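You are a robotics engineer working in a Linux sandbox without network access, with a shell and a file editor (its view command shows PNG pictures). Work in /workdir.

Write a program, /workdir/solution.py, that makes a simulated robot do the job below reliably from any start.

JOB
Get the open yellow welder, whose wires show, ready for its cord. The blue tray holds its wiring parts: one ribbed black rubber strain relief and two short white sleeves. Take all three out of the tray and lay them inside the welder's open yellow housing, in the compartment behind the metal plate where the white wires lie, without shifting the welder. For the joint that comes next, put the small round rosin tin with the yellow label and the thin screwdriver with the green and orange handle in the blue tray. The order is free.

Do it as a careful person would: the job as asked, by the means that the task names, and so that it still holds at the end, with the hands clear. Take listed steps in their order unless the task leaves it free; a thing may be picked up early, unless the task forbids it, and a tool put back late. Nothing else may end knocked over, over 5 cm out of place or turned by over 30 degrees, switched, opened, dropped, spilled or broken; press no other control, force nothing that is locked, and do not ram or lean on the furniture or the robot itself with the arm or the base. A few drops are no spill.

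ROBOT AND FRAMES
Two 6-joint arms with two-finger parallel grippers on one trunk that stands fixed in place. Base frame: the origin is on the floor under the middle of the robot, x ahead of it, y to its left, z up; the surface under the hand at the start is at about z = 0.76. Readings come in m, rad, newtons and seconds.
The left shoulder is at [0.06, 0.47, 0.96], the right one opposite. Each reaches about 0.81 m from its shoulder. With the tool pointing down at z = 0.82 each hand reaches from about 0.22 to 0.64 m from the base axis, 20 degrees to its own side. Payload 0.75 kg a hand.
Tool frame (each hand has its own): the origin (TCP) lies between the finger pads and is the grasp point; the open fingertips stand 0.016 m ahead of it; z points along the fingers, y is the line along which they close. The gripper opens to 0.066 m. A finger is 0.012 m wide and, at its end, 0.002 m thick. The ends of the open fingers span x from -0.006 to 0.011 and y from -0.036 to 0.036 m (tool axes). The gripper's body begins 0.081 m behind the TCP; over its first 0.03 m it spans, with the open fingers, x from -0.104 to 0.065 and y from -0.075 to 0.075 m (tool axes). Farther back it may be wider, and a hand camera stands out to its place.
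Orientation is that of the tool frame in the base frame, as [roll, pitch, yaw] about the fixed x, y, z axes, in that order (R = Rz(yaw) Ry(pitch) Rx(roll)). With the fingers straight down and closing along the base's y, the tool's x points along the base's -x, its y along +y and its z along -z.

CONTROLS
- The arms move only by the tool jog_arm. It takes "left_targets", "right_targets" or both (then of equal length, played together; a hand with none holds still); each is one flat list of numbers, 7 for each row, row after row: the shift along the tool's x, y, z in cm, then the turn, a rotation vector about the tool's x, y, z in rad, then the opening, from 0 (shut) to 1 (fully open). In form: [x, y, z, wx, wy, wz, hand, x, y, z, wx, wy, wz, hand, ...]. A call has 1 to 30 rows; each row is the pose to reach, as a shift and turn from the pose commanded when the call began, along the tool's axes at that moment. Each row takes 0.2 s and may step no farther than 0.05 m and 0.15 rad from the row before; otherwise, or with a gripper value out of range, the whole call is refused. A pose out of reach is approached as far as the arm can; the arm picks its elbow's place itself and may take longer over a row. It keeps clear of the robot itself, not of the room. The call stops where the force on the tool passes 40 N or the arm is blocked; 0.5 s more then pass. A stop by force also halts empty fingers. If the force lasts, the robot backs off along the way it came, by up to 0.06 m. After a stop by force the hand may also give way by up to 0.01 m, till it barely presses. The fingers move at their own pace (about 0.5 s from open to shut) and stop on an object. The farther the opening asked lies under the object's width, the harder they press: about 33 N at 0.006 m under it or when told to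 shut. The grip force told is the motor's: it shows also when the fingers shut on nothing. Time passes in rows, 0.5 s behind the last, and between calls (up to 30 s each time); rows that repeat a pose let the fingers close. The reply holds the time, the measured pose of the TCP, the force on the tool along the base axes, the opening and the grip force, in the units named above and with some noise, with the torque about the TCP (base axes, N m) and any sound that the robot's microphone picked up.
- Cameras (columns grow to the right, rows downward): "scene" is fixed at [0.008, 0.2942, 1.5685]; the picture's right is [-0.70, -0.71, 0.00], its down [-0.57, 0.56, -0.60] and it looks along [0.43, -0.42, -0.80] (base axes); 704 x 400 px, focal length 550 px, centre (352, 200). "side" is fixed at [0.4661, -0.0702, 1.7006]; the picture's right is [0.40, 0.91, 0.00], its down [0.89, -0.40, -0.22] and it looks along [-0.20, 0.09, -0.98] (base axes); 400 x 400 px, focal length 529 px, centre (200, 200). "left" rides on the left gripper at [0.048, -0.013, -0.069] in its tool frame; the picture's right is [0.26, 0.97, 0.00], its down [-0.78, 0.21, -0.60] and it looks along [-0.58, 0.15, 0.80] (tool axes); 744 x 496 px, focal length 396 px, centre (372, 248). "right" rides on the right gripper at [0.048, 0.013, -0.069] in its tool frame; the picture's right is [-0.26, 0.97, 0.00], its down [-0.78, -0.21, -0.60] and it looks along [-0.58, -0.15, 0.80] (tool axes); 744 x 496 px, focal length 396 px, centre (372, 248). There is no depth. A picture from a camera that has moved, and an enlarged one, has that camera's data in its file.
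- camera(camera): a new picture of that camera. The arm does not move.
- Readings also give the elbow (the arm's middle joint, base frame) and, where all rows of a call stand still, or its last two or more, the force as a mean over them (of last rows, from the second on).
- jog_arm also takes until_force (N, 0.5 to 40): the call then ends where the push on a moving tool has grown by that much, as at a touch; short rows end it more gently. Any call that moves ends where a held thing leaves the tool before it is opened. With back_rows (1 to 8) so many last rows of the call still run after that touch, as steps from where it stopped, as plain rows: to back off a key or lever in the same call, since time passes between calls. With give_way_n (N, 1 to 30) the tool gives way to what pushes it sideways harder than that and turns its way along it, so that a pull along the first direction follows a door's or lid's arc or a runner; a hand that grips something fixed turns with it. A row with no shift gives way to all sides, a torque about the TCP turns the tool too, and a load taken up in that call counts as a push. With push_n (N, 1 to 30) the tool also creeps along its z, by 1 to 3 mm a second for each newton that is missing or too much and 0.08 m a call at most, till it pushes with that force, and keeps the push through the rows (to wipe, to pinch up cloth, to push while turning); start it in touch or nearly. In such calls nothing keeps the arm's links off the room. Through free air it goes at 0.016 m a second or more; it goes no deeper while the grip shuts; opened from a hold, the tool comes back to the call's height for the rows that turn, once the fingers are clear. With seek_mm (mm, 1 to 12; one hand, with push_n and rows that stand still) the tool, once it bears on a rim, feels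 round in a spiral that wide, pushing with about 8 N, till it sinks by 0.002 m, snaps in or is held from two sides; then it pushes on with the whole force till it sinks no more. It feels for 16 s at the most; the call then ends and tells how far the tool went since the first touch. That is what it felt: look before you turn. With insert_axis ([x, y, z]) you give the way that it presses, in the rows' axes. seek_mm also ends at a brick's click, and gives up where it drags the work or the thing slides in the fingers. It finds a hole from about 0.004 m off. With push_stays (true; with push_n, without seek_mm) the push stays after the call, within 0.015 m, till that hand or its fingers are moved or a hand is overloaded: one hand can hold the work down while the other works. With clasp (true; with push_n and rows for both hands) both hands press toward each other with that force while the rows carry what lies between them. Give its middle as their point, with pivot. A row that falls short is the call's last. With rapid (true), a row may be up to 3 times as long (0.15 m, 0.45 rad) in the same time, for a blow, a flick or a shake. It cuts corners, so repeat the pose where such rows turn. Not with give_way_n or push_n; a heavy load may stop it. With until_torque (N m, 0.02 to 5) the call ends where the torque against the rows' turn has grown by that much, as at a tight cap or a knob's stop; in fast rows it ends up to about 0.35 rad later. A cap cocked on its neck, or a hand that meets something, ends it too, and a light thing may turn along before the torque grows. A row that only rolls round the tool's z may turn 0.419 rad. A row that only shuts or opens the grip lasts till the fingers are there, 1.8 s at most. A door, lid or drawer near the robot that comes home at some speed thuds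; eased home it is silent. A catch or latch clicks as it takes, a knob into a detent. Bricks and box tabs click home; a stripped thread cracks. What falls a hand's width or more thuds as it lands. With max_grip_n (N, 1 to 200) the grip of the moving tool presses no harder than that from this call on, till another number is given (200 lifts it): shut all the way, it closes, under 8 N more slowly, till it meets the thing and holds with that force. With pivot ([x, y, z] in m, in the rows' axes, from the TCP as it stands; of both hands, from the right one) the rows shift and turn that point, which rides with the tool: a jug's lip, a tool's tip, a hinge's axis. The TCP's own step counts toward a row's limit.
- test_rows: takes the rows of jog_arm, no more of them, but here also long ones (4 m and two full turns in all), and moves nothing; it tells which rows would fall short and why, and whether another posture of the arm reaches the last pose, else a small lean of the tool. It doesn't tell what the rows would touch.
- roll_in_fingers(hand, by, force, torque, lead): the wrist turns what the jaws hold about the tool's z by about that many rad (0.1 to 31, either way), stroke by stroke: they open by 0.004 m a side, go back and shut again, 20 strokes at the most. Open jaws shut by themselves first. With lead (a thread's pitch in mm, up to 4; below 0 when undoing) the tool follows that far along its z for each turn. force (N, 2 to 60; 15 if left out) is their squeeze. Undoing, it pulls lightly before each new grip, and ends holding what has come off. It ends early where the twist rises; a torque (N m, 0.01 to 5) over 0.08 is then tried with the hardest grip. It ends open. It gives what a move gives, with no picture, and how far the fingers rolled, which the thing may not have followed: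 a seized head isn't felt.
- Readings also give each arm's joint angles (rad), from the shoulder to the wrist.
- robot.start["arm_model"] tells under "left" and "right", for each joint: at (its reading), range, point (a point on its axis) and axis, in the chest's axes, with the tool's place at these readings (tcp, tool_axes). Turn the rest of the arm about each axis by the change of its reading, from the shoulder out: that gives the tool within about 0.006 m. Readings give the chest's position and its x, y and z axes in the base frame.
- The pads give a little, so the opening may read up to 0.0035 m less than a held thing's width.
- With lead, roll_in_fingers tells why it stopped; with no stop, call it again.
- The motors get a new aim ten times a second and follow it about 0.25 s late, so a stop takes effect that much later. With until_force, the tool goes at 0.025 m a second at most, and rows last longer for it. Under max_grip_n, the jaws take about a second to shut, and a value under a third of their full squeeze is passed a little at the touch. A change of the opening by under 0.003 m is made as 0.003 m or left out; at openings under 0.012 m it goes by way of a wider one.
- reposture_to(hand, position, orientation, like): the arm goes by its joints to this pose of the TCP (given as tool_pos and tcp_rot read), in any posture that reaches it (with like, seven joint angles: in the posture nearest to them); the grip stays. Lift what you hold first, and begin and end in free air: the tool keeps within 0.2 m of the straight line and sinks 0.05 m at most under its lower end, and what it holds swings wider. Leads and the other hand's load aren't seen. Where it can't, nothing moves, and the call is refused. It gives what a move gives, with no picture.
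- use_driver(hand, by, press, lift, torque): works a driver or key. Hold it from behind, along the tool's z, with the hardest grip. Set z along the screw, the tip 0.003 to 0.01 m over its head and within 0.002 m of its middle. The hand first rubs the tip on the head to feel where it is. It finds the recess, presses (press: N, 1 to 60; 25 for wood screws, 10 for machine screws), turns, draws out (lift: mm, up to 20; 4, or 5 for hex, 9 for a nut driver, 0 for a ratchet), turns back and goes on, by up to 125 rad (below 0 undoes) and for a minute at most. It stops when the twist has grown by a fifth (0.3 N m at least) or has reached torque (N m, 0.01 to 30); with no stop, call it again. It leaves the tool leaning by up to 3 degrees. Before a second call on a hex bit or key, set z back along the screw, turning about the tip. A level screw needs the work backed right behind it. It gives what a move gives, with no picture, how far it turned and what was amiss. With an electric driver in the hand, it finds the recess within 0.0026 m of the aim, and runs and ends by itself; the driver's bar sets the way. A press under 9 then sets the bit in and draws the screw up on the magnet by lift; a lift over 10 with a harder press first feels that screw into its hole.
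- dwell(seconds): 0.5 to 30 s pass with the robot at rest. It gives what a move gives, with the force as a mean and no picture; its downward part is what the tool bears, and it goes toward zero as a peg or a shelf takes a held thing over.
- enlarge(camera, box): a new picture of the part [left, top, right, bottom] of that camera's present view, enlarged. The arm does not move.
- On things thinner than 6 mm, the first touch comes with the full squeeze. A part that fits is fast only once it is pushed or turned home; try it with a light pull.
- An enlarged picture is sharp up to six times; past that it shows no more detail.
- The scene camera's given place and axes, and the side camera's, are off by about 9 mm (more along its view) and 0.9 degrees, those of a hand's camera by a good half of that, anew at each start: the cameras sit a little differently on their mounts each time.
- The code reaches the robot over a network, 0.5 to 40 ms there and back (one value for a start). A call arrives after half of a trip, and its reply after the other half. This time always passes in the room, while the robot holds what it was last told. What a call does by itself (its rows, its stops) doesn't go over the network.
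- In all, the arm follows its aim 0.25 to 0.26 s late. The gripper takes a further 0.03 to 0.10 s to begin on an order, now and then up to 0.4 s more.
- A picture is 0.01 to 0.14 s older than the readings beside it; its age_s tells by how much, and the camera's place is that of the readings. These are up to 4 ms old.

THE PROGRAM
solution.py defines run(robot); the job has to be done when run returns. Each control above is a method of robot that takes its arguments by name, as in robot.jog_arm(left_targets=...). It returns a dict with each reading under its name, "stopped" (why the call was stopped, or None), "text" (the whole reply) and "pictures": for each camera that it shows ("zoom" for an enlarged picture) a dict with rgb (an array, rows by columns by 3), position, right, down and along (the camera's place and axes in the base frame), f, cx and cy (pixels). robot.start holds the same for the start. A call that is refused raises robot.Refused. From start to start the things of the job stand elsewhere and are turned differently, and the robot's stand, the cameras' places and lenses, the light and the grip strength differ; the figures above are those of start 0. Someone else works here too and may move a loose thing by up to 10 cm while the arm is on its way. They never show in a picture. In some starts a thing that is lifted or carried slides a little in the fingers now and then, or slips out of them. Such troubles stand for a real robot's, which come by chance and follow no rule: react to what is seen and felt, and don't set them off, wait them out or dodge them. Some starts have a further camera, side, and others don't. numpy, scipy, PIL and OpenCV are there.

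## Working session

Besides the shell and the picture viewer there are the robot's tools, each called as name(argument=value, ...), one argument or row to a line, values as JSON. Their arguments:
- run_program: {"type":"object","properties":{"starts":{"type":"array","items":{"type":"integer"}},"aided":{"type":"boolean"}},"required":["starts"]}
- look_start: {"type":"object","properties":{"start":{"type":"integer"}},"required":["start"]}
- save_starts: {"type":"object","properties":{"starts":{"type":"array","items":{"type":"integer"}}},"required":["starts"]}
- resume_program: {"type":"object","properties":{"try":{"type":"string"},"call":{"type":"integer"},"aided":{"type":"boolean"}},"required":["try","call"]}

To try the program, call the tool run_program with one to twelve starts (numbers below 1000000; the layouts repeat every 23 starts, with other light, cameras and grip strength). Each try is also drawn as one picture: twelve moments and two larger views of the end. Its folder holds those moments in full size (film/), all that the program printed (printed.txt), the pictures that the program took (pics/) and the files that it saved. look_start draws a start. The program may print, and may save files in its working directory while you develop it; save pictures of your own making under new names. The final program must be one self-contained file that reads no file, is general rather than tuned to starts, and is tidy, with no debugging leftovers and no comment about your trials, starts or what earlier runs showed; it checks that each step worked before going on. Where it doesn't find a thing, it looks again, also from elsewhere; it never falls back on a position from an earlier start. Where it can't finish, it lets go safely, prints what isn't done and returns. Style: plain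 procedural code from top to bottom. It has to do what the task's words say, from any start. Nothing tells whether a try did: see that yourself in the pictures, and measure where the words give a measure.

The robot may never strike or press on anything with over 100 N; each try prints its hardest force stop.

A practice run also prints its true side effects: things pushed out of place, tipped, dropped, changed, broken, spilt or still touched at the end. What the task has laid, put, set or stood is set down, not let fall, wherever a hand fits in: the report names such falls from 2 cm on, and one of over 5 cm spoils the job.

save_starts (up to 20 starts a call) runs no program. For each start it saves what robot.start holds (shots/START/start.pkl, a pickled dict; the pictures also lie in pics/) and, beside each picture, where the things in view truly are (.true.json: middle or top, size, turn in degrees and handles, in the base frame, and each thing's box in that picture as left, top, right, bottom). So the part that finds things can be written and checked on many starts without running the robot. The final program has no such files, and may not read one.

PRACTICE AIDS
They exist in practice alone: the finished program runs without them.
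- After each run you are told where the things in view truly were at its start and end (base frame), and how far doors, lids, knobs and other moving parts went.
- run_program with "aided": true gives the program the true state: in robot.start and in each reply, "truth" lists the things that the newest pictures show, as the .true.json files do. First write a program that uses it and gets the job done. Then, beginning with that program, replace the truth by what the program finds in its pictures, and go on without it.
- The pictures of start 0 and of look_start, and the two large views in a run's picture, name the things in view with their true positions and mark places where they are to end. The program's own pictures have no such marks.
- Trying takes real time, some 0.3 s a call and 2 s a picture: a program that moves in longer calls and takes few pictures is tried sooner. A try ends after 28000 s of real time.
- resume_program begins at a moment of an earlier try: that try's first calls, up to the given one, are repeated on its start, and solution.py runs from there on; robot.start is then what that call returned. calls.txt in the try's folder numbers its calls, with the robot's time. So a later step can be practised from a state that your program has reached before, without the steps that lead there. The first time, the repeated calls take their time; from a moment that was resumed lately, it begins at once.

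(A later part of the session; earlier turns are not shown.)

```bash
cd /workdir; mkdir -p dev view; cat > dev/mont.py <<'E'
import pickle, numpy as np, cv2, sys
def load(i): return pickle.load(open(f'/workdir/shots/{i}/start.pkl','rb'))
for name,ids in [('a',range(0,8)),('b',range(8,16)),('c',range(16,24))]:
    ims=[]
    for i in ids:
        s=load(i); im=s['pictures']['scene']['rgb'].copy()
        cv2.putText(im,str(i),(5,25),0,1,(255,0,0),2); ims.append(im)
    m=np.vstack([np.hstack(ims[k:k+2]) for k in range(0,8,2)])
    cv2.imwrite(f'/workdir/view/scene_{name}.png',m[...,::-1])
E
python3 dev/mont.py; python3 - <<'E'
import json,pickle,numpy as np
for i in range(40):
    s=pickle.load(open(f'/workdir/shots/{i}/start.pkl','rb'))
    th={}
    t=json.load(open(f'/workdir/shots/{i}/pics/000_scene.true.json'))['things']
    print(i,list(s['pictures']),s['left_tool_pos'],s['right_tool_pos'],s['pictures']['scene']['position'],s['pictures']['scene']['f'],s['pictures']['left']['f'])
    for x in t:
        if x['name'] in('spare strain relief','open welder','insulating sleeve','rosin tin lid','parts tray','small screwdriver'):
            print('    ',x['name'],x['centre'],x['size'],x['yaw'],x['foot_top_z'], 'box' in x)
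E
```

```text
0 ['scene', 'right', 'left', 'side'] [0.3683, 0.1984, 1.0213] [0.4155, -0.2161, 0.9963] [0.008  0.2942 1.5685] 549.5 395.7
     spare strain relief [0.37, -0.02, 0.772] [0.044, 0.014, 0.016] -90.0 [0.764, 0.78] True
     open welder [0.473, 0.063, 0.786] [0.301, 0.121, 0.052] -90.0 [0.742, 0.829] True
     insulating sleeve [0.37, 0.01, 0.766] [0.025, 0.005, 0.005] 0.0 [0.764, 0.769] True
     insulating sleeve [0.37, 0.035, 0.766] [0.025, 0.005, 0.005] 0.0 [0.764, 0.769] True
     parts tray [0.365, 0.009, 0.772] [0.13, 0.09, 0.025] -90.0 [0.76, 0.785] True
     small screwdriver [0.437, -0.19, 0.766] [0.139, 0.016, 0.016] -82.0 [0.755, 0.776] True
     rosin tin lid [0.39, 0.14, 0.779] [0.066, 0.065, 0.008] -90.0 [0.775, 0.783] True
1 ['scene', 'right', 'left', 'side'] [0.3341, 0.1178, 1.04] [0.2718, -0.1008, 1.0617] [ 0.872  -0.4544  1.4196] 463.8 395.7
     spare strain relief [0.37, -0.02, 0.772] [0.044, 0.014, 0.016] -90.0 [0.764, 0.78] True
     open welder [0.539, 0.06, 0.786] [0.301, 0.121, 0.052] -89.0 [0.742, 0.829] True
     insulating sleeve [0.37, 0.01, 0.766] [0.025, 0.005, 0.005] 0.0 [0.764, 0.769] False
     insulating sleeve [0.37, 0.035, 0.766] [0.025, 0.005, 0.005] 0.0 [0.764, 0.769] False
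     parts tray [0.365, 0.009, 0.772] [0.13, 0.09, 0.025] -90.0 [0.76, 0.785] True
     small screwdriver [0.461, -0.286, 0.766] [0.139, 0.016, 0.016] -23.0 [0.755, 0.776] True
     rosin tin lid [0.39, 0.14, 0.779] [0.066, 0.065, 0.008] -90.0 [0.775, 0.783] True
2 ['scene', 'right', 'left', 'side'] [0.3625, 0.2097, 1.0471] [0.3314, -0.1249, 0.9973] [0.9833 0.0621 1.3772] 549.5 395.7
     spare strain relief [0.32, 0.03, 0.772] [0.044, 0.014, 0.016] -90.0 [0.764, 0.78] True
     open welder [0.423, 0.113, 0.786] [0.301, 0.121, 0.052] -90.0 [0.742, 0.829] True
     insulating sleeve [0.32, 0.06, 0.766] [0.025, 0.005, 0.005] 0.0 [0.764, 0.769] True
     insulating sleeve [0.32, 0.085, 0.766] [0.025, 0.005, 0.005] 0.0 [0.764, 0.769] True
     parts tray [0.315, 0.059, 0.772] [0.13, 0.09, 0.025] -90.0 [0.76, 0.785] True
     small screwdriver [0.448, -0.192, 0.766] [0.139, 0.016, 0.016] 28.0 [0.755, 0.776] True
     rosin tin lid [0.34, 0.19, 0.779] [0.066, 0.065, 0.008] -90.0 [0.775, 0.783] True
3 ['scene', 'right', 'left', 'side'] [0.335, 0.1162, 1.0545] [0.328, -0.1336, 1.0498] [ 0.7393 -0.4712  1.4399] 463.2 395.7
     spare strain relief [0.37, -0.02, 0.772] [0.044, 0.014, 0.016] -90.0 [0.764, 0.78] True
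     open welder [0.473, 0.063, 0.786] [0.301, 0.121, 0.052] -90.0 [0.742, 0.829] True
     insulating sleeve [0.37, 0.01, 0.766] [0.025, 0.005, 0.005] 0.0 [0.764, 0.769] False
     insulating sleeve [0.37, 0.035, 0.766] [0.025, 0.005, 0.005] 0.0 [0.764, 0.769] False
     parts tray [0.365, 0.009, 0.772] [0.13, 0.09, 0.025] -90.0 [0.76, 0.785] True
     small screwdriver [0.437, -0.217, 0.766] [0.139, 0.016, 0.016] -153.0 [0.755, 0.776] True
     rosin tin lid [0.39, 0.14, 0.779] [0.066, 0.065, 0.008] -90.0 [0.775, 0.783] True
4 ['scene', 'right', 'left', 'side'] [0.325, 0.1415, 0.9972] [0.3347, -0.1146, 0.9966] [ 0.9315 -0.0983  1.4695] 549.5 395.7
     spare strain relief [0.37, 0.03, 0.772] [0.044, 0.014, 0.016] -90.0 [0.764, 0.78] True
     open welder [0.472, 0.114, 0.786] [0.301, 0.121, 0.052] -90.0 [0.742, 0.829] True
     insulating sleeve [0.37, 0.06, 0.766] [0.025, 0.005, 0.005] 0.0 [0.764, 0.769] True
     insulating sleeve [0.37, 0.085, 0.766] [0.025, 0.005, 0.005] 0.0 [0.764, 0.769] True
     parts tray [0.365, 0.059, 0.772] [0.13, 0.09, 0.025] -90.0 [0.76, 0.785] True
     small screwdriver [0.472, -0.184, 0.766] [0.139, 0.016, 0.016] 120.0 [0.755, 0.776] True
     rosin tin lid [0.39, 0.19, 0.779] [0.066, 0.065, 0.008] -90.0 [0.775, 0.783] True
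5 ['scene', 'right', 'left', 'side'] [0.3654, 0.204, 1.0386] [0.2683, -0.1107, 1.0737] [ 0.7179 -0.5427  1.4134] 466.8 395.7
     spare strain relief [0.42, 0.03, 0.772] [0.044, 0.014, 0.016] -90.0 [0.764, 0.78] True
     open welder [0.523, 0.113, 0.786] [0.301, 0.121, 0.052] -90.0 [0.742, 0.829] True
     insulating sleeve [0.42, 0.06, 0.766] [0.025, 0.005, 0.005] 0.0 [0.764, 0.769] False
     insulating sleeve [0.42, 0.085, 0.766] [0.025, 0.005, 0.005] 0.0 [0.764, 0.769] False
     parts tray [0.415, 0.059, 0.772] [0.13, 0.09, 0.025] -90.0 [0.76, 0.785] True
     small screwdriver [0.513, -0.18, 0.766] [0.139, 0.016, 0.016] 131.0 [0.755, 0.776] True
     rosin tin lid [0.44, 0.19, 0.779] [0.066, 0.065, 0.008] -90.0 [0.775, 0.783] True
6 ['scene', 'right', 'left', 'side'] [0.4013, 0.2828, 1.0684] [0.3299, -0.1287, 1.0583] [0.906  0.1907 1.4491] 549.5 395.7
     spare strain relief [0.32, 0.03, 0.772] [0.044, 0.014, 0.016] -90.0 [0.764, 0.78] True
     open welder [0.423, 0.113, 0.786] [0.301, 0.121, 0.052] -90.0 [0.742, 0.829] True
     insulating sleeve [0.32, 0.06, 0.766] [0.025, 0.005, 0.005] 0.0 [0.764, 0.769] True
     insulating sleeve [0.32, 0.085, 0.766] [0.025, 0.005, 0.005] 0.0 [0.764, 0.769] True
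     parts tray [0.315, 0.059, 0.772] [0.13, 0.09, 0.025] -90.0 [0.76, 0.785] True
     small screwdriver [0.438, -0.176, 0.766] [0.139, 0.016, 0.016] 27.0 [0.755, 0.776] True
     rosin tin lid [0.34, 0.19, 0.779] [0.066, 0.065, 0.008] -90.0 [0.775, 0.783] True
7 ['scene', 'right', 'left', 'side'] [0.3728, 0.189, 0.9968] [0.339, -0.1017, 0.9955] [0.6383 0.5984 1.3808] 492.0 395.7
     spare strain relief [0.393, 0.106, 0.772] [0.044, 0.014, 0.016] 90.0 [0.764, 0.78] True
     open welder [0.522, 0.114, 0.786] [0.301, 0.121, 0.052] -90.0 [0.742, 0.829] True
     insulating sleeve [0.393, 0.076, 0.766] [0.025, 0.005, 0.005] -180.0 [0.764, 0.769] True
     insulating sleeve [0.393, 0.051, 0.766] [0.025, 0.005, 0.005] -180.0 [0.764, 0.769] True
     parts tray [0.398, 0.077, 0.772] [0.13, 0.09, 0.025] 90.0 [0.76, 0.785] True
     small screwdriver [0.429, -0.329, 0.766] [0.139, 0.016, 0.016] -157.0 [0.755, 0.776] True
     rosin tin lid [0.44, 0.19, 0.779] [0.066, 0.065, 0.008] -90.0 [0.775, 0.783] True
8 ['scene', 'right', 'left', 'side'] [0.3741, 0.2565, 1.0431] [0.2753, -0.092, 1.079] [ 0.7689 -0.0749  1.5428] 549.5 395.7
     spare strain relief [0.32, 0.03, 0.772] [0.044, 0.014, 0.016] -90.0 [0.764, 0.78] True
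     open welder [0.422, 0.114, 0.786] [0.301, 0.121, 0.052] -90.0 [0.742, 0.829] True
     insulating sleeve [0.32, 0.06, 0.766] [0.025, 0.005, 0.005] 0.0 [0.764, 0.769] True
     insulating sleeve [0.32, 0.085, 0.766] [0.025, 0.005, 0.005] 0.0 [0.764, 0.769] True
     parts tray [0.315, 0.059, 0.772] [0.13, 0.09, 0.025] -90.0 [0.76, 0.785] True
     small screwdriver [0.379, -0.173, 0.766] [0.139, 0.016, 0.016] -101.0 [0.755, 0.776] True
     rosin tin lid [0.34, 0.19, 0.779] [0.066, 0.065, 0.008] -90.0 [0.775, 0.783] True
9 ['scene', 'right', 'left', 'side'] [0.3128, 0.1678, 1.09] [0.2818, -0.0695, 1.0729] [ 0.7291 -0.2938  1.5472] 453.2 395.7
     spare strain relief [0.32, 0.03, 0.772] [0.044, 0.014, 0.016] -90.0 [0.764, 0.78] True
     open welder [0.423, 0.113, 0.786] [0.301, 0.121, 0.052] -90.0 [0.742, 0.829] True
     insulating sleeve [0.32, 0.06, 0.766] [0.025, 0.005, 0.005] 0.0 [0.764, 0.769] False
     insulating sleeve [0.32, 0.085, 0.766] [0.025, 0.005, 0.005] 0.0 [0.764, 0.769] False
     parts tray [0.315, 0.059, 0.772] [0.13, 0.09, 0.025] -90.0 [0.76, 0.785] True
     small screwdriver [0.451, -0.158, 0.766] [0.139, 0.016, 0.016] 50.0 [0.755, 0.776] True
     rosin tin lid [0.34, 0.19, 0.779] [0.066, 0.065, 0.008] -90.0 [0.775, 0.783] True
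10 ['scene', 'right', 'left', 'side'] [0.3528, 0.2256, 1.0403] [0.2749, -0.093, 1.066] [-0.1034  0.3603  1.4949] 549.5 395.7
     spare strain relief [0.37, 0.03, 0.772] [0.044, 0.014, 0.016] -90.0 [0.764, 0.78] True
     open welder [0.506, 0.101, 0.786] [0.301, 0.121, 0.052] -90.0 [0.742, 0.829] True
     insulating sleeve [0.37, 0.06, 0.766] [0.025, 0.005, 0.005] 0.0 [0.764, 0.769] True
     insulating sleeve [0.37, 0.085, 0.766] [0.025, 0.005, 0.005] 0.0 [0.764, 0.769] True
     parts tray [0.365, 0.059, 0.772] [0.13, 0.09, 0.025] -90.0 [0.76, 0.785] True
     small screwdriver [0.389, -0.202, 0.766] [0.139, 0.016, 0.016] -11.0 [0.755, 0.776] True
     rosin tin lid [0.39, 0.19, 0.779] [0.066, 0.065, 0.008] -90.0 [0.775, 0.783] True
11 ['scene', 'right', 'left', 'side'] [0.331, 0.1266, 1.033] [0.3302, -0.1278, 1.0505] [0.7326 0.1812 1.5462] 549.5 395.7
     spare strain relief [0.37, -0.02, 0.772] [0.044, 0.014, 0.016] -90.0 [0.764, 0.78] True
     open welder [0.473, 0.063, 0.786] [0.301, 0.121, 0.052] -90.0 [0.742, 0.829] True
     insulating sleeve [0.37, 0.01, 0.766] [0.025, 0.005, 0.005] 0.0 [0.764, 0.769] True
     insulating sleeve [0.37, 0.035, 0.766] [0.025, 0.005, 0.005] 0.0 [0.764, 0.769] True
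     parts tray [0.365, 0.009, 0.772] [0.13, 0.09, 0.025] -90.0 [0.76, 0.785] True
     small screwdriver [0.386, -0.188, 0.766] [0.139, 0.016, 0.016] -74.0 [0.755, 0.776] True
     rosin tin lid [0.39, 0.14, 0.779] [0.066, 0.065, 0.008] -90.0 [0.775, 0.783] True
12 ['scene', 'right', 'left', 'side'] [0.3191, 0.1536, 1.0555] [0.3477, -0.0675, 1.0348] [0.7214 0.4511 1.4429] 503.2 395.7
     spare strain relief [0.42, 0.03, 0.772] [0.044, 0.014, 0.016] -90.0 [0.764, 0.78] True
     open welder [0.522, 0.114, 0.786] [0.301, 0.121, 0.052] -90.0 [0.742, 0.829] True
     insulating sleeve [0.42, 0.06, 0.766] [0.025, 0.005, 0.005] 0.0 [0.764, 0.769] True
     insulating sleeve [0.42, 0.085, 0.766] [0.025, 0.005, 0.005] 0.0 [0.764, 0.769] True
     parts tray [0.415, 0.059, 0.772] [0.13, 0.09, 0.025] -90.0 [0.76, 0.785] True
     small screwdriver [0.4, -0.135, 0.766] [0.139, 0.016, 0.016] -85.0 [0.755, 0.776] True
     rosin tin lid [0.44, 0.19, 0.779] [0.066, 0.065, 0.008] -90.0 [0.775, 0.783] True
13 ['scene', 'right', 'left', 'side'] [0.2691, 0.1094, 1.066] [0.3269, -0.1366, 0.9972] [0.8863 0.3213 1.3296] 549.5 395.7
     spare strain relief [0.37, -0.02, 0.772] [0.044, 0.014, 0.016] -90.0 [0.764, 0.78] True
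     open welder [0.473, 0.063, 0.786] [0.301, 0.121, 0.052] -90.0 [0.742, 0.829] True
     insulating sleeve [0.37, 0.01, 0.766] [0.025, 0.005, 0.005] 0.0 [0.764, 0.769] True
     insulating sleeve [0.37, 0.035, 0.766] [0.025, 0.005, 0.005] 0.0 [0.764, 0.769] True
     parts tray [0.365, 0.009, 0.772] [0.13, 0.09, 0.025] -90.0 [0.76, 0.785] True
     small screwdriver [0.391, -0.183, 0.766] [0.139, 0.016, 0.016] -149.0 [0.755, 0.776] True
     rosin tin lid [0.39, 0.14, 0.779] [0.066, 0.065, 0.008] -90.0 [0.775, 0.783] True
14 ['scene', 'right', 'left', 'side'] [0.3384, 0.1059, 0.9965] [0.3135, -0.1654, 1.0804] [1.044  0.1063 1.3888] 549.5 395.7
     spare strain relief [0.37, -0.02, 0.772] [0.044, 0.014, 0.016] -90.0 [0.764, 0.78] True
     open welder [0.512, 0.077, 0.786] [0.301, 0.121, 0.052] -90.0 [0.742, 0.829] True
     insulating sleeve [0.37, 0.01, 0.766] [0.025, 0.005, 0.005] 0.0 [0.764, 0.769] True
     insulating sleeve [0.37, 0.035, 0.766] [0.025, 0.005, 0.005] 0.0 [0.764, 0.769] True
     parts tray [0.365, 0.009, 0.772] [0.13, 0.09, 0.025] -90.0 [0.76, 0.785] True
     small screwdriver [0.522, -0.285, 0.766] [0.139, 0.016, 0.016] -65.0 [0.755, 0.776] True
     rosin tin lid [0.39, 0.14, 0.779] [0.066, 0.065, 0.008] -90.0 [0.775, 0.783] True
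15 ['scene', 'right', 'left', 'side'] [0.3031, 0.1845, 1.0816] [0.3448, -0.0784, 0.9955] [0.8762 0.0446 1.5486] 549.5 395.7
     spare strain relief [0.32, 0.03, 0.772] [0.044, 0.014, 0.016] -90.0 [0.764, 0.78] True
     open welder [0.423, 0.113, 0.786] [0.301, 0.121, 0.052] -90.0 [0.742, 0.829] True
     insulating sleeve [0.32, 0.06, 0.766] [0.025, 0.005, 0.005] 0.0 [0.764, 0.769] True
     insulating sleeve [0.32, 0.085, 0.766] [0.025, 0.005, 0.005] 0.0 [0.764, 0.769] True
     parts tray [0.315, 0.059, 0.772] [0.13, 0.09, 0.025] -90.0 [0.76, 0.785] True
     small screwdriver [0.472, -0.284, 0.766] [0.139, 0.016, 0.016] -91.0 [0.755, 0.776] True
     rosin tin lid [0.34, 0.19, 0.779] [0.066, 0.065, 0.008] -90.0 [0.775, 0.783] True
16 ['scene', 'right', 'left', 'side'] [0.2608, 0.1274, 1.0995] [0.3236, -0.1437, 1.048] [0.8684 0.1151 1.5206] 549.5 395.7
     spare strain relief [0.37, -0.02, 0.772] [0.044, 0.014, 0.016] -90.0 [0.764, 0.78] True
     open welder [0.472, 0.064, 0.786] [0.301, 0.121, 0.052] -90.0 [0.742, 0.829] True
     insulating sleeve [0.37, 0.01, 0.766] [0.025, 0.005, 0.005] 0.0 [0.764, 0.769] True
     insulating sleeve [0.37, 0.035, 0.766] [0.025, 0.005, 0.005] 0.0 [0.764, 0.769] True
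     parts tray [0.365, 0.009, 0.772] [0.13, 0.09, 0.025] -90.0 [0.76, 0.785] True
     small screwdriver [0.508, -0.209, 0.766] [0.139, 0.016, 0.016] -88.0 [0.755, 0.776] True
     rosin tin lid [0.39, 0.14, 0.779] [0.066, 0.065, 0.008] -90.0 [0.775, 0.783] True
17 ['scene', 'right', 'left', 'side'] [0.4126, 0.2159, 0.9962] [0.3351, -0.1136, 0.9962] [0.7251 0.0226 1.5663] 549.5 395.7
     spare strain relief [0.32, 0.03, 0.772] [0.044, 0.014, 0.016] -90.0 [0.764, 0.78] True
     open welder [0.422, 0.114, 0.786] [0.301, 0.121, 0.052] -90.0 [0.742, 0.829] True
     insulating sleeve [0.32, 0.06, 0.766] [0.025, 0.005, 0.005] 0.0 [0.764, 0.769] True
     insulating sleeve [0.32, 0.085, 0.766] [0.025, 0.005, 0.005] 0.0 [0.764, 0.769] True
     parts tray [0.315, 0.059, 0.772] [0.13, 0.09, 0.025] -90.0 [0.76, 0.785] True
     small screwdriver [0.373, -0.138, 0.766] [0.139, 0.016, 0.016] 113.0 [0.755, 0.776] True
     rosin tin lid [0.34, 0.19, 0.779] [0.066, 0.065, 0.008] -90.0 [0.775, 0.783] True
18 ['scene', 'right', 'left', 'side'] [0.3261, 0.1392, 0.9972] [0.2755, -0.0887, 1.0735] [1.0464 0.0078 1.3574] 549.5 395.7
     spare strain relief [0.42, 0.03, 0.772] [0.044, 0.014, 0.016] -90.0 [0.764, 0.78] True
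     open welder [0.522, 0.114, 0.786] [0.301, 0.121, 0.052] -90.0 [0.742, 0.829] True
     insulating sleeve [0.42, 0.06, 0.766] [0.025, 0.005, 0.005] 0.0 [0.764, 0.769] True
     insulating sleeve [0.42, 0.085, 0.766] [0.025, 0.005, 0.005] 0.0 [0.764, 0.769] True
     parts tray [0.415, 0.059, 0.772] [0.13, 0.09, 0.025] -90.0 [0.76, 0.785] True
     small screwdriver [0.468, -0.208, 0.766] [0.139, 0.016, 0.016] 16.0 [0.755, 0.776] True
     rosin tin lid [0.44, 0.19, 0.779] [0.066, 0.065, 0.008] -90.0 [0.775, 0.783] True
19 ['scene', 'right', 'left', 'side'] [0.3112, 0.1701, 1.0765] [0.3335, -0.1196, 1.0188] [ 0.8855 -0.0451  1.4606] 549.5 395.7
     spare strain relief [0.37, 0.03, 0.772] [0.044, 0.014, 0.016] -90.0 [0.764, 0.78] True
     open welder [0.473, 0.113, 0.786] [0.301, 0.121, 0.052] -90.0 [0.742, 0.829] True
     insulating sleeve [0.37, 0.06, 0.766] [0.025, 0.005, 0.005] 0.0 [0.764, 0.769] True
     insulating sleeve [0.37, 0.085, 0.766] [0.025, 0.005, 0.005] 0.0 [0.764, 0.769] True
     parts tray [0.365, 0.059, 0.772] [0.13, 0.09, 0.025] -90.0 [0.76, 0.785] True
     small screwdriver [0.387, -0.158, 0.766] [0.139, 0.016, 0.016] 28.0 [0.755, 0.776] True
     rosin tin lid [0.39, 0.19, 0.779] [0.066, 0.065, 0.008] -90.0 [0.775, 0.783] True
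20 ['scene', 'right', 'left', 'side'] [0.3148, 0.1632, 1.0848] [0.3325, -0.1223, 0.9969] [ 0.5979 -0.5732  1.3505] 479.8 395.7
     spare strain relief [0.32, 0.03, 0.772] [0.044, 0.014, 0.016] -90.0 [0.764, 0.78] True
     open welder [0.423, 0.113, 0.786] [0.301, 0.121, 0.052] -90.0 [0.742, 0.829] True
     insulating sleeve [0.32, 0.06, 0.766] [0.025, 0.005, 0.005] 0.0 [0.764, 0.769] False
     insulating sleeve [0.32, 0.085, 0.766] [0.025, 0.005, 0.005] 0.0 [0.764, 0.769] False
     parts tray [0.315, 0.059, 0.772] [0.13, 0.09, 0.025] -90.0 [0.76, 0.785] True
     small screwdriver [0.44, -0.131, 0.766] [0.139, 0.016, 0.016] 132.0 [0.755, 0.776] True
     rosin tin lid [0.34, 0.19, 0.779] [0.066, 0.065, 0.008] -90.0 [0.775, 0.783] True
21 ['scene', 'right', 'left', 'side'] [0.2654, 0.118, 1.0662] [0.2724, -0.0993, 1.0635] [ 1.0127 -0.0779  1.3532] 549.5 395.7
     spare strain relief [0.37, -0.02, 0.772] [0.044, 0.014, 0.016] -90.0 [0.764, 0.78] True
     open welder [0.473, 0.063, 0.786] [0.301, 0.121, 0.052] -90.0 [0.742, 0.829] True
     insulating sleeve [0.37, 0.01, 0.766] [0.025, 0.005, 0.005] 0.0 [0.764, 0.769] True
     insulating sleeve [0.37, 0.035, 0.766] [0.025, 0.005, 0.005] 0.0 [0.764, 0.769] True
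     parts tray [0.365, 0.009, 0.772] [0.13, 0.09, 0.025] -90.0 [0.76, 0.785] True
     small screwdriver [0.462, -0.224, 0.766] [0.139, 0.016, 0.016] -125.0 [0.755, 0.776] True
     rosin tin lid [0.39, 0.14, 0.779] [0.066, 0.065, 0.008] -90.0 [0.775, 0.783] True
22 ['scene', 'right', 'left', 'side'] [0.2687, 0.1109, 1.0724] [0.3362, -0.1096, 1.0456] [0.5155 0.4302 1.5736] 549.5 395.7
     spare strain relief [0.37, -0.02, 0.772] [0.044, 0.014, 0.016] -90.0 [0.764, 0.78] True
     open welder [0.472, 0.064, 0.786] [0.301, 0.121, 0.052] -90.0 [0.742, 0.829] True
     insulating sleeve [0.37, 0.01, 0.766] [0.025, 0.005, 0.005] 0.0 [0.764, 0.769] True
     insulating sleeve [0.37, 0.035, 0.766] [0.025, 0.005, 0.005] 0.0 [0.764, 0.769] True
     parts tray [0.365, 0.009, 0.772] [0.13, 0.09, 0.025] -90.0 [0.76, 0.785] True
     small screwdriver [0.453, -0.156, 0.766] [0.139, 0.016, 0.016] -174.0 [0.755, 0.776] True
     rosin tin lid [0.39, 0.14, 0.779] [0.066, 0.065, 0.008] -90.0 [0.775, 0.783] True
23 ['scene', 'right', 'left', 'side'] [0.3289, 0.1313, 0.9967] [0.2725, -0.0987, 1.0721] [ 0.4219 -0.654   1.3676] 477.0 395.7
     spare strain relief [0.37, -0.02, 0.772] [0.044, 0.014, 0.016] -90.0 [0.764, 0.78] True
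     open welder [0.472, 0.064, 0.786] [0.301, 0.121, 0.052] -90.0 [0.742, 0.829] True
     insulating sleeve [0.37, 0.01, 0.766] [0.025, 0.005, 0.005] 0.0 [0.764, 0.769] True
     insulating sleeve [0.37, 0.035, 0.766] [0.025, 0.005, 0.005] 0.0 [0.764, 0.769] True
     parts tray [0.365, 0.009, 0.772] [0.13, 0.09, 0.025] -90.0 [0.76, 0.785] True
     small screwdriver [0.437, -0.19, 0.766] [0.139, 0.016, 0.016] -82.0 [0.755, 0.776] True
     rosin tin lid [0.39, 0.14, 0.779] [0.066, 0.065, 0.008] -90.0 [0.775, 0.783] True
24 ['scene', 'right', 'left', 'side'] [0.3386, 0.1036, 0.9969] [0.3721, -0.1903, 0.9973] [ 0.7745 -0.4469  1.5133] 435.6 395.7
     spare strain relief [0.37, -0.02, 0.772] [0.044, 0.014, 0.016] -90.0 [0.764, 0.78] True
     open welder [0.539, 0.06, 0.786] [0.301, 0.121, 0.052] -89.0 [0.742, 0.829] True
     insulating sleeve [0.37, 0.01, 0.766] [0.025, 0.005, 0.005] 0.0 [0.764, 0.769] False
     insulating sleeve [0.37, 0.035, 0.766] [0.025, 0.005, 0.005] 0.0 [0.764, 0.769] False
     parts tray [0.365, 0.009, 0.772] [0.13, 0.09, 0.025] -90.0 [0.76, 0.785] True
     small screwdriver [0.461, -0.286, 0.766] [0.139, 0.016, 0.016] -23.0 [0.755, 0.776] True
     rosin tin lid [0.39, 0.14, 0.779] [0.066, 0.065, 0.008] -90.0 [0.775, 0.783] True
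25 ['scene', 'right', 'left', 'side'] [0.2602, 0.1291, 1.0998] [0.3397, -0.0988, 0.9964] [0.9184 0.1668 1.4472] 549.5 395.7
     spare strain relief [0.32, 0.03, 0.772] [0.044, 0.014, 0.016] -90.0 [0.764, 0.78] True
     open welder [0.422, 0.114, 0.786] [0.301, 0.121, 0.052] -90.0 [0.742, 0.829] True
     insulating sleeve [0.32, 0.06, 0.766] [0.025, 0.005, 0.005] 0.0 [0.764, 0.769] True
     insulating sleeve [0.32, 0.085, 0.766] [0.025, 0.005, 0.005] 0.0 [0.764, 0.769] True
     parts tray [0.315, 0.059, 0.772] [0.13, 0.09, 0.025] -90.0 [0.76, 0.785] True
     small screwdriver [0.448, -0.192, 0.766] [0.139, 0.016, 0.016] 28.0 [0.755, 0.776] True
     rosin tin lid [0.34, 0.19, 0.779] [0.066, 0.065, 0.008] -90.0 [0.775, 0.783] True
26 ['scene', 'right', 'left', 'side'] [0.2677, 0.1127, 1.0763] [0.3246, -0.1407, 1.0245] [ 0.856  -0.3047  1.4528] 498.4 395.7
     spare strain relief [0.37, -0.02, 0.772] [0.044, 0.014, 0.016] -90.0 [0.764, 0.78] True
     open welder [0.473, 0.063, 0.786] [0.301, 0.121, 0.052] -90.0 [0.742, 0.829] True
     insulating sleeve [0.37, 0.01, 0.766] [0.025, 0.005, 0.005] 0.0 [0.764, 0.769] True
     insulating sleeve [0.37, 0.035, 0.766] [0.025, 0.005, 0.005] 0.0 [0.764, 0.769] True
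     parts tray [0.365, 0.009, 0.772] [0.13, 0.09, 0.025] -90.0 [0.76, 0.785] True
     small screwdriver [0.437, -0.217, 0.766] [0.139, 0.016, 0.016] -153.0 [0.755, 0.776] True
     rosin tin lid [0.39, 0.14, 0.779] [0.066, 0.065, 0.008] -90.0 [0.775, 0.783] True
27 ['scene', 'right', 'left', 'side'] [0.2676, 0.1136, 1.067] [0.3317, -0.1229, 0.9972] [0.2896 0.6539 1.4283] 521.2 395.7
     spare strain relief [0.37, 0.03, 0.772] [0.044, 0.014, 0.016] -90.0 [0.764, 0.78] True
     open welder [0.473, 0.113, 0.786] [0.301, 0.121, 0.052] -90.0 [0.742, 0.829] True
     insulating sleeve [0.37, 0.06, 0.766] [0.025, 0.005, 0.005] 0.0 [0.764, 0.769] True
     insulating sleeve [0.37, 0.085, 0.766] [0.025, 0.005, 0.005] 0.0 [0.764, 0.769] True
     parts tray [0.365, 0.059, 0.772] [0.13, 0.09, 0.025] -90.0 [0.76, 0.785] True
     small screwdriver [0.472, -0.184, 0.766] [0.139, 0.016, 0.016] 120.0 [0.755, 0.776] True
     rosin tin lid [0.39, 0.19, 0.779] [0.066, 0.065, 0.008] -90.0 [0.775, 0.783] True
28 ['scene', 'right', 'left', 'side'] [0.3182, 0.1559, 1.0313] [0.3272, -0.1359, 1.0569] [0.9972 0.268  1.3881] 549.5 395.7
     spare strain relief [0.42, 0.03, 0.772] [0.044, 0.014, 0.016] -90.0 [0.764, 0.78] True
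     open welder [0.522, 0.114, 0.786] [0.301, 0.121, 0.052] -90.0 [0.742, 0.829] True
     insulating sleeve [0.42, 0.06, 0.766] [0.025, 0.005, 0.005] 0.0 [0.764, 0.769] True
     insulating sleeve [0.42, 0.085, 0.766] [0.025, 0.005, 0.005] 0.0 [0.764, 0.769] True
     parts tray [0.415, 0.059, 0.772] [0.13, 0.09, 0.025] -90.0 [0.76, 0.785] True
     small screwdriver [0.513, -0.18, 0.766] [0.139, 0.016, 0.016] 132.0 [0.755, 0.776] True
     rosin tin lid [0.44, 0.19, 0.779] [0.066, 0.065, 0.008] -90.0 [0.775, 0.783] True
29 ['scene', 'right', 'left', 'side'] [0.3457, 0.2363, 1.088] [0.273, -0.098, 1.0717] [9.098e-01 1.000e-03 1.461e+00] 549.5 395.7
     spare strain relief [0.32, 0.03, 0.772] [0.044, 0.014, 0.016] -90.0 [0.764, 0.78] True
     open welder [0.423, 0.113, 0.786] [0.301, 0.121, 0.052] -90.0 [0.742, 0.829] True
     insulating sleeve [0.32, 0.06, 0.766] [0.025, 0.005, 0.005] 0.0 [0.764, 0.769] True
     insulating sleeve [0.32, 0.085, 0.766] [0.025, 0.005, 0.005] 0.0 [0.764, 0.769] True
     parts tray [0.315, 0.059, 0.772] [0.13, 0.09, 0.025] -90.0 [0.76, 0.785] True
     small screwdriver [0.438, -0.176, 0.766] [0.139, 0.016, 0.016] 27.0 [0.755, 0.776] True
     rosin tin lid [0.34, 0.19, 0.779] [0.066, 0.065, 0.008] -90.0 [0.775, 0.783] True
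30 ['scene', 'right', 'left', 'side'] [0.3256, 0.1394, 1.0316] [0.3411, -0.0964, 1.0352] [ 0.9194 -0.1995  1.5409] 549.5 395.7
     spare strain relief [0.393, 0.106, 0.772] [0.044, 0.014, 0.016] 90.0 [0.764, 0.78] True
     open welder [0.522, 0.114, 0.786] [0.301, 0.121, 0.052] -90.0 [0.742, 0.829] True
     insulating sleeve [0.393, 0.076, 0.766] [0.025, 0.005, 0.005] -180.0 [0.764, 0.769] True
     insulating sleeve [0.393, 0.051, 0.766] [0.025, 0.005, 0.005] -180.0 [0.764, 0.769] True
     parts tray [0.398, 0.077, 0.772] [0.13, 0.09, 0.025] 90.0 [0.76, 0.785] True
     small screwdriver [0.429, -0.329, 0.766] [0.139, 0.016, 0.016] -157.0 [0.755, 0.776] True
     rosin tin lid [0.44, 0.19, 0.779] [0.066, 0.065, 0.008] -90.0 [0.775, 0.783] True
31 ['scene', 'right', 'left', 'side'] [0.2898, 0.2045, 1.1202] [0.3388, -0.1025, 0.9959] [0.3213 0.9801 1.5135] 549.5 395.7
     spare strain relief [0.32, 0.03, 0.772] [0.044, 0.014, 0.016] -90.0 [0.764, 0.78] True
     open welder [0.422, 0.114, 0.786] [0.301, 0.121, 0.052] -90.0 [0.742, 0.829] True
     insulating sleeve [0.32, 0.06, 0.766] [0.025, 0.005, 0.005] 0.0 [0.764, 0.769] False
     insulating sleeve [0.32, 0.085, 0.766] [0.025, 0.005, 0.005] 0.0 [0.764, 0.769] False
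     parts tray [0.315, 0.059, 0.772] [0.13, 0.09, 0.025] -90.0 [0.76, 0.785] True
     small screwdriver [0.379, -0.173, 0.766] [0.139, 0.016, 0.016] -101.0 [0.755, 0.776] True
     rosin tin lid [0.34, 0.19, 0.779] [0.066, 0.065, 0.008] -90.0 [0.775, 0.783] True
32 ['scene', 'right', 'left', 'side'] [0.3455, 0.2375, 1.0808] [0.3312, -0.1264, 1.0342] [ 0.7592 -0.098   1.5942] 498.3 395.7
     spare strain relief [0.32, 0.03, 0.772] [0.044, 0.014, 0.016] -90.0 [0.764, 0.78] True
     open welder [0.423, 0.113, 0.786] [0.301, 0.121, 0.052] -90.0 [0.742, 0.829] True
     insulating sleeve [0.32, 0.06, 0.766] [0.025, 0.005, 0.005] 0.0 [0.764, 0.769] True
     insulating sleeve [0.32, 0.085, 0.766] [0.025, 0.005, 0.005] 0.0 [0.764, 0.769] True
     parts tray [0.315, 0.059, 0.772] [0.13, 0.09, 0.025] -90.0 [0.76, 0.785] True
     small screwdriver [0.451, -0.158, 0.766] [0.139, 0.016, 0.016] 50.0 [0.755, 0.776] True
     rosin tin lid [0.34, 0.19, 0.779] [0.066, 0.065, 0.008] -90.0 [0.775, 0.783] True
33 ['scene', 'right', 'left', 'side'] [0.3237, 0.1456, 1.0637] [0.3364, -0.1101, 1.0313] [ 0.713  -0.4768  1.4206] 495.2 395.7
     spare strain relief [0.37, 0.03, 0.772] [0.044, 0.014, 0.016] -90.0 [0.764, 0.78] True
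     open welder [0.506, 0.101, 0.786] [0.301, 0.121, 0.052] -90.0 [0.742, 0.829] True
     insulating sleeve [0.37, 0.06, 0.766] [0.025, 0.005, 0.005] 0.0 [0.764, 0.769] True
     insulating sleeve [0.37, 0.085, 0.766] [0.025, 0.005, 0.005] 0.0 [0.764, 0.769] True
     parts tray [0.365, 0.059, 0.772] [0.13, 0.09, 0.025] -90.0 [0.76, 0.785] True
     small screwdriver [0.389, -0.202, 0.766] [0.139, 0.016, 0.016] -11.0 [0.755, 0.776] True
     rosin tin lid [0.39, 0.19, 0.779] [0.066, 0.065, 0.008] -90.0 [0.775, 0.783] True
34 ['scene', 'right', 'left', 'side'] [0.3151, 0.1626, 1.0844] [0.2762, -0.0882, 1.0592] [0.8351 0.0046 1.4991] 549.5 395.7
     spare strain relief [0.37, -0.02, 0.772] [0.044, 0.014, 0.016] -90.0 [0.764, 0.78] True
     open welder [0.473, 0.063, 0.786] [0.301, 0.121, 0.052] -90.0 [0.742, 0.829] True
     insulating sleeve [0.37, 0.01, 0.766] [0.025, 0.005, 0.005] 0.0 [0.764, 0.769] True
     insulating sleeve [0.37, 0.035, 0.766] [0.025, 0.005, 0.005] 0.0 [0.764, 0.769] True
     parts tray [0.365, 0.009, 0.772] [0.13, 0.09, 0.025] -90.0 [0.76, 0.785] True
     small screwdriver [0.386, -0.188, 0.766] [0.139, 0.016, 0.016] -74.0 [0.755, 0.776] True
     rosin tin lid [0.39, 0.14, 0.779] [0.066, 0.065, 0.008] -90.0 [0.775, 0.783] True
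35 ['scene', 'right', 'left', 'side'] [0.3818, 0.253, 1.0534] [0.3459, -0.075, 1.0259] [0.7917 0.3037 1.4891] 525.0 395.7
     spare strain relief [0.42, 0.03, 0.772] [0.044, 0.014, 0.016] -90.0 [0.764, 0.78] True
     open welder [0.523, 0.113, 0.786] [0.301, 0.121, 0.052] -90.0 [0.742, 0.829] True
     insulating sleeve [0.42, 0.06, 0.766] [0.025, 0.005, 0.005] 0.0 [0.764, 0.769] True
     insulating sleeve [0.42, 0.085, 0.766] [0.025, 0.005, 0.005] 0.0 [0.764, 0.769] True
     parts tray [0.415, 0.059, 0.772] [0.13, 0.09, 0.025] -90.0 [0.76, 0.785] True
     small screwdriver [0.4, -0.136, 0.766] [0.139, 0.016, 0.016] -85.0 [0.755, 0.776] True
     rosin tin lid [0.44, 0.19, 0.779] [0.066, 0.065, 0.008] -90.0 [0.775, 0.783] True
36 ['scene', 'right', 'left', 'side'] [0.3292, 0.1321, 1.0487] [0.3317, -0.124, 0.9975] [ 0.7491 -0.2775  1.5094] 498.2 395.7
     spare strain relief [0.37, -0.02, 0.772] [0.044, 0.014, 0.016] -90.0 [0.764, 0.78] True
     open welder [0.473, 0.063, 0.786] [0.301, 0.121, 0.052] -90.0 [0.742, 0.829] True
     insulating sleeve [0.37, 0.01, 0.766] [0.025, 0.005, 0.005] 0.0 [0.764, 0.769] True
     insulating sleeve [0.37, 0.035, 0.766] [0.025, 0.005, 0.005] 0.0 [0.764, 0.769] True
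     parts tray [0.365, 0.009, 0.772] [0.13, 0.09, 0.025] -90.0 [0.76, 0.785] True
     small screwdriver [0.391, -0.183, 0.766] [0.139, 0.016, 0.016] -149.0 [0.755, 0.776] True
     rosin tin lid [0.39, 0.14, 0.779] [0.066, 0.065, 0.008] -90.0 [0.775, 0.783] True
37 ['scene', 'right', 'left', 'side'] [0.3329, 0.1223, 1.0211] [0.33, -0.1282, 0.9971] [ 1.0596 -0.0531  1.3957] 549.5 395.7
     spare strain relief [0.37, -0.02, 0.772] [0.044, 0.014, 0.016] -90.0 [0.764, 0.78] True
     open welder [0.513, 0.076, 0.786] [0.301, 0.121, 0.052] -90.0 [0.742, 0.829] True
     insulating sleeve [0.37, 0.01, 0.766] [0.025, 0.005, 0.005] 0.0 [0.764, 0.769] True
     insulating sleeve [0.37, 0.035, 0.766] [0.025, 0.005, 0.005] 0.0 [0.764, 0.769] True
     parts tray [0.365, 0.009, 0.772] [0.13, 0.09, 0.025] -90.0 [0.76, 0.785] True
     small screwdriver [0.522, -0.285, 0.766] [0.139, 0.016, 0.016] -65.0 [0.755, 0.776] True
     rosin tin lid [0.39, 0.14, 0.779] [0.066, 0.065, 0.008] -90.0 [0.775, 0.783] True
38 ['scene', 'right', 'left', 'side'] [0.355, 0.2216, 1.0366] [0.3344, -0.116, 0.9962] [ 0.7931 -0.2552  1.594 ] 464.7 395.7
     spare strain relief [0.32, 0.03, 0.772] [0.044, 0.014, 0.016] -90.0 [0.764, 0.78] True
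     open welder [0.422, 0.114, 0.786] [0.301, 0.121, 0.052] -90.0 [0.742, 0.829] True
     parts tray [0.315, 0.059, 0.772] [0.13, 0.09, 0.025] -90.0 [0.76, 0.785] True
     small screwdriver [0.472, -0.284, 0.766] [0.139, 0.016, 0.016] -91.0 [0.755, 0.776] True
     rosin tin lid [0.34, 0.19, 0.779] [0.066, 0.065, 0.008] -90.0 [0.775, 0.783] True
39 ['scene', 'right', 'left', 'side'] [0.3249, 0.1414, 0.9978] [0.3125, -0.167, 1.0504] [-0.1269  0.4331  1.4123] 549.5 395.7
     spare strain relief [0.37, -0.02, 0.772] [0.044, 0.014, 0.016] -90.0 [0.764, 0.78] True
     open welder [0.473, 0.063, 0.786] [0.301, 0.121, 0.052] -90.0 [0.742, 0.829] True
     insulating sleeve [0.37, 0.01, 0.766] [0.025, 0.005, 0.005] 0.0 [0.764, 0.769] True
     insulating sleeve [0.37, 0.035, 0.766] [0.025, 0.005, 0.005] 0.0 [0.764, 0.769] True
     parts tray [0.365, 0.009, 0.772] [0.13, 0.09, 0.025] -90.0 [0.76, 0.785] True
     small screwdriver [0.508, -0.209, 0.766] [0.139, 0.016, 0.016] -88.0 [0.755, 0.776] True
     rosin tin lid [0.39, 0.14, 0.779] [0.066, 0.065, 0.008] -90.0 [0.775, 0.783] True
```

View /workdir/view/scene_a.png

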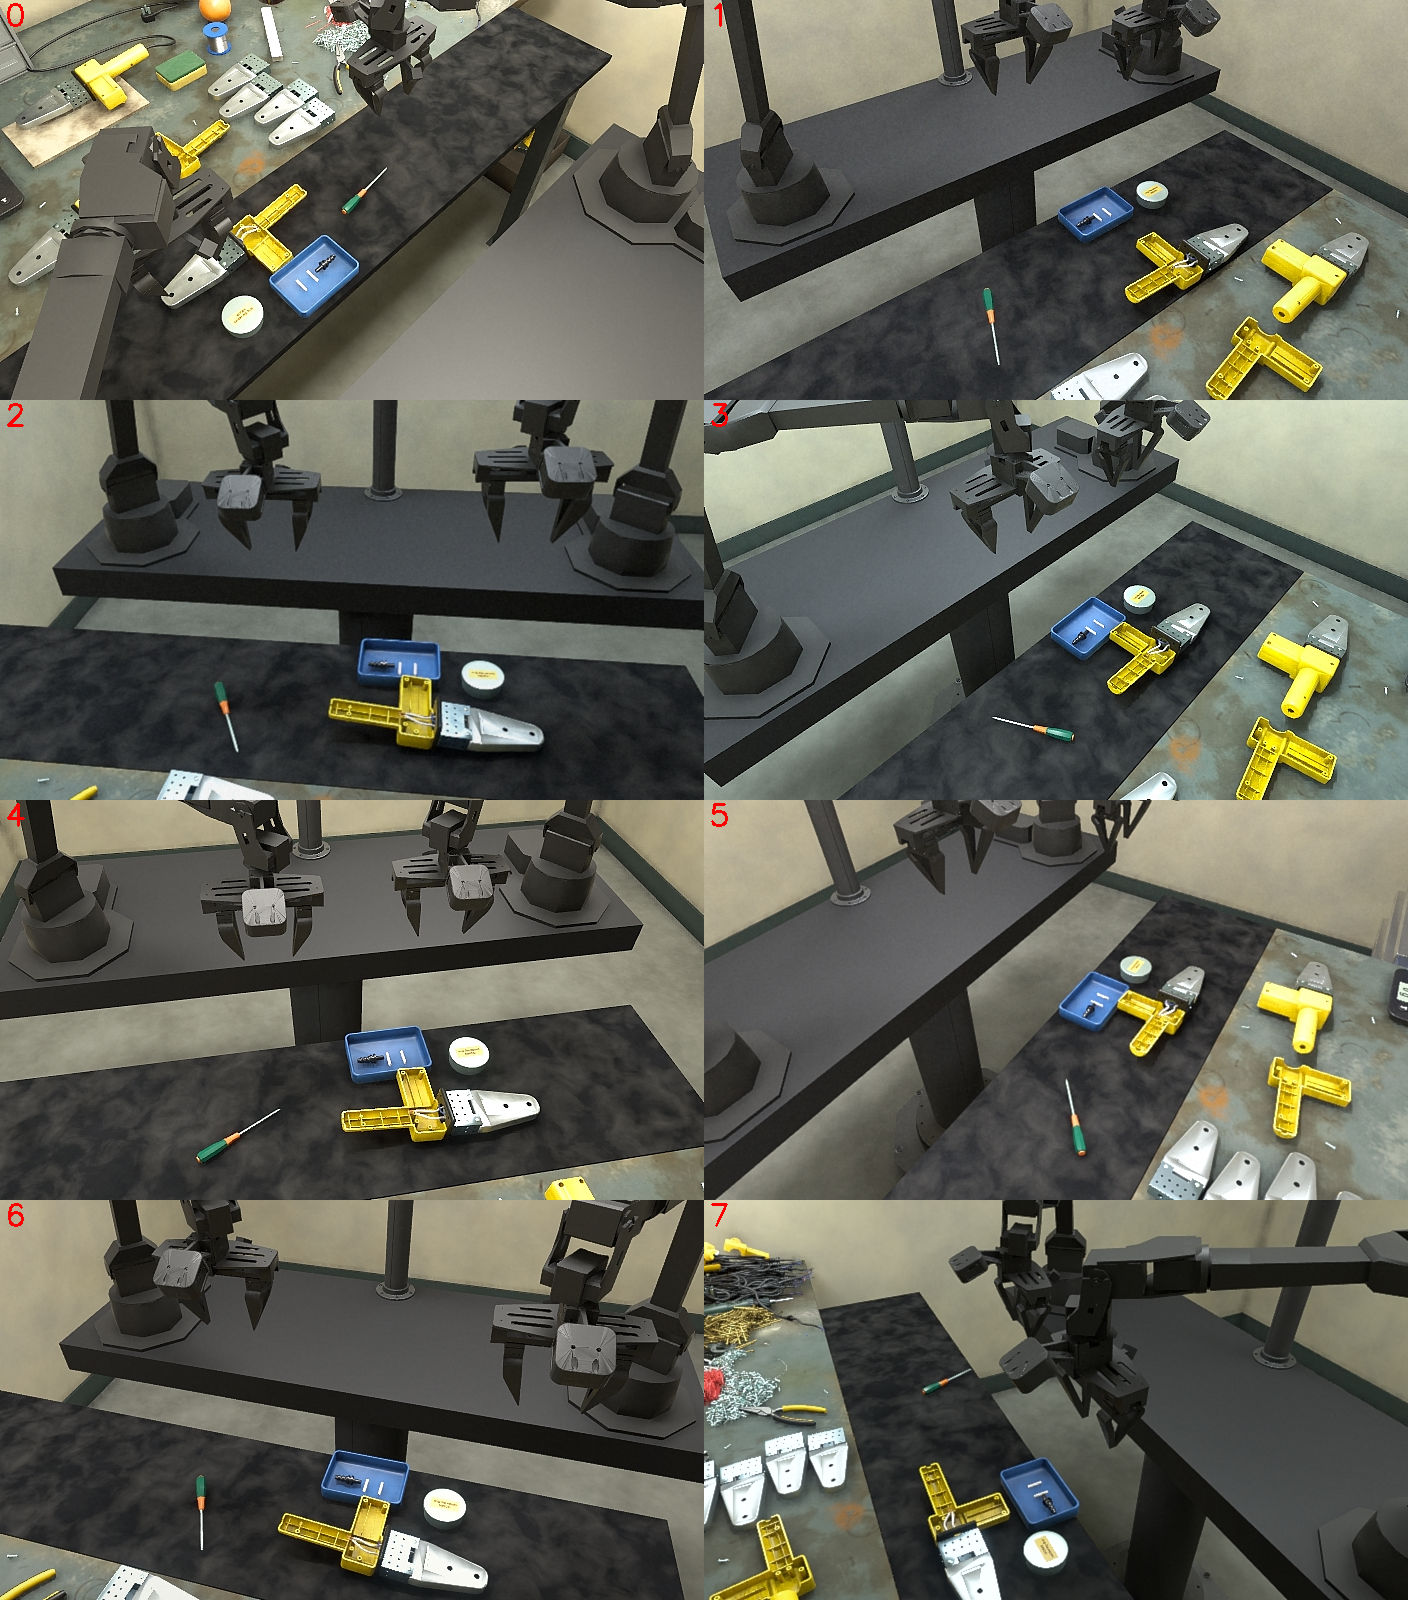

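```bash
cd /workdir; cat > dev/lib0.py <<'E'
import numpy as np, cv2, pickle, time, json
from scipy.spatial.transform import Rotation as Rot
np.set_printoptions(precision=4, suppress=True, linewidth=200)
S={'last':None,'open':{'left':1.0,'right':1.0},'log':[]}
def pose(h,r=None):
    r=r or S['last']
    return np.array(r[h+'_tool_pos'],float), Rot.from_euler('xyz',r[h+'_tcp_rot']).as_matrix()
def down(yaw=0,pitch=0,roll=0):
    # yaw about base z; pitch about tool y, roll about tool x (deg)
    R0=np.diag([-1.,1,-1])
    return Rot.from_euler('z',yaw,degrees=True).as_matrix()@R0@Rot.from_euler('y',pitch,degrees=True).as_matrix()@Rot.from_euler('x',roll,degrees=True).as_matrix()
def note(tag,r):
    if 'left_tool_pos' in r: S['last']=r
    S['log'].append((tag,r)); return r
def move(robot,h,p,R,op=None,step=0.035,rstep=0.12,hold=1,tag='move',**kw):
    p0,R0=pose(h)
    d=R0.T@(np.array(p)-p0); w=Rot.from_matrix(R0.T@R).as_rotvec()
    n=int(max(1,np.ceil(np.linalg.norm(d)/step),np.ceil(np.linalg.norm(w)/rstep)))
    if op is not None: S['open'][h]=op
    rows=[]
    for i in list(range(1,n+1))+[n]*hold:
        rows+=list(d*100*i/n)+list(w*i/n)+[S['open'][h]]
    r=robot.jog_arm(**{h+'_targets':[float(x) for x in rows]},**kw)
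    note(tag,r)
    p1,R1=pose(h)
    print(tag,h,'t',r['time'],'err',(p1-p)*1000,np.degrees(Rot.from_matrix(R1@R.T).as_rotvec()),'F',r[h+'_wrist_force'],'gap',r[h+'_finger_gap'],r[h+'_grasp_force'],r['stopped'],list(r.get('pictures',{})))
    return r
def project(pic,P):
    d=np.array(P)-pic['position']; z=d@pic['along']
    return np.stack([pic['cx']+pic['f']*(d@pic['right'])/z,pic['cy']+pic['f']*(d@pic['down'])/z],-1)
def thing(name,r=None,k=0):
    t=(r or S['last'])['truth']
    if isinstance(t,dict): t=t['things']
    return [x for x in t if x['name']==name][k]
def dump():
    pickle.dump(S['log'],open('log.pkl','wb'))
E
cat > dev/e1.py <<'E'
def run(robot):
    note('start',robot.start)
    st=robot.start
    print(st.keys()); print(str(st['truth'])[:300])
    pic=st['pictures']['scene']
    for name,half in [('open welder',90),('parts tray',55),('rosin tin lid',35),('small screwdriver',50)]:
        u=project(pic,thing(name,st)['centre'])
        r=robot.enlarge(camera='scene',box=[int(u[0]-half),int(u[1]-half*0.6),int(u[0]+half),int(u[1]+half*0.6)])
        note('zoom',r)
        print(r.keys(),{k:(v if k!='rgb' else v.shape) for k,v in r['pictures']['zoom'].items()})
    w=np.array(thing('open welder',st)['centre'])
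    g=w+[0.027,-0.05,0]
    r=move(robot,'right',[0.35,-0.3,1.0],down())
    print(r['text'])
    for p,R in [(g+[-0.06,0,0.14],down(0,0)),(g+[-0.06,0,0.14],down(0,0)),(g+[-0.02,0,0.07],down(0,0)),(g+[-0.02,0,0.07],down(0,0)),(g+[-0.0,0,0.07],down(0,30)),(g+[-0.0,0,0.07],down(0,-30)),(g+[-0.0,0,0.07],down(-50,0)),(g+[-0.13,0,0.05],down(0,0)),(g+[-0.11,0.127,0.05],down(0,0))]:
        move(robot,'left',p,R)
        note('cam',robot.camera(camera='left'))
    dump()
E
cat dev/lib0.py dev/e1.py > solution.py
```

```text
(no output)
```

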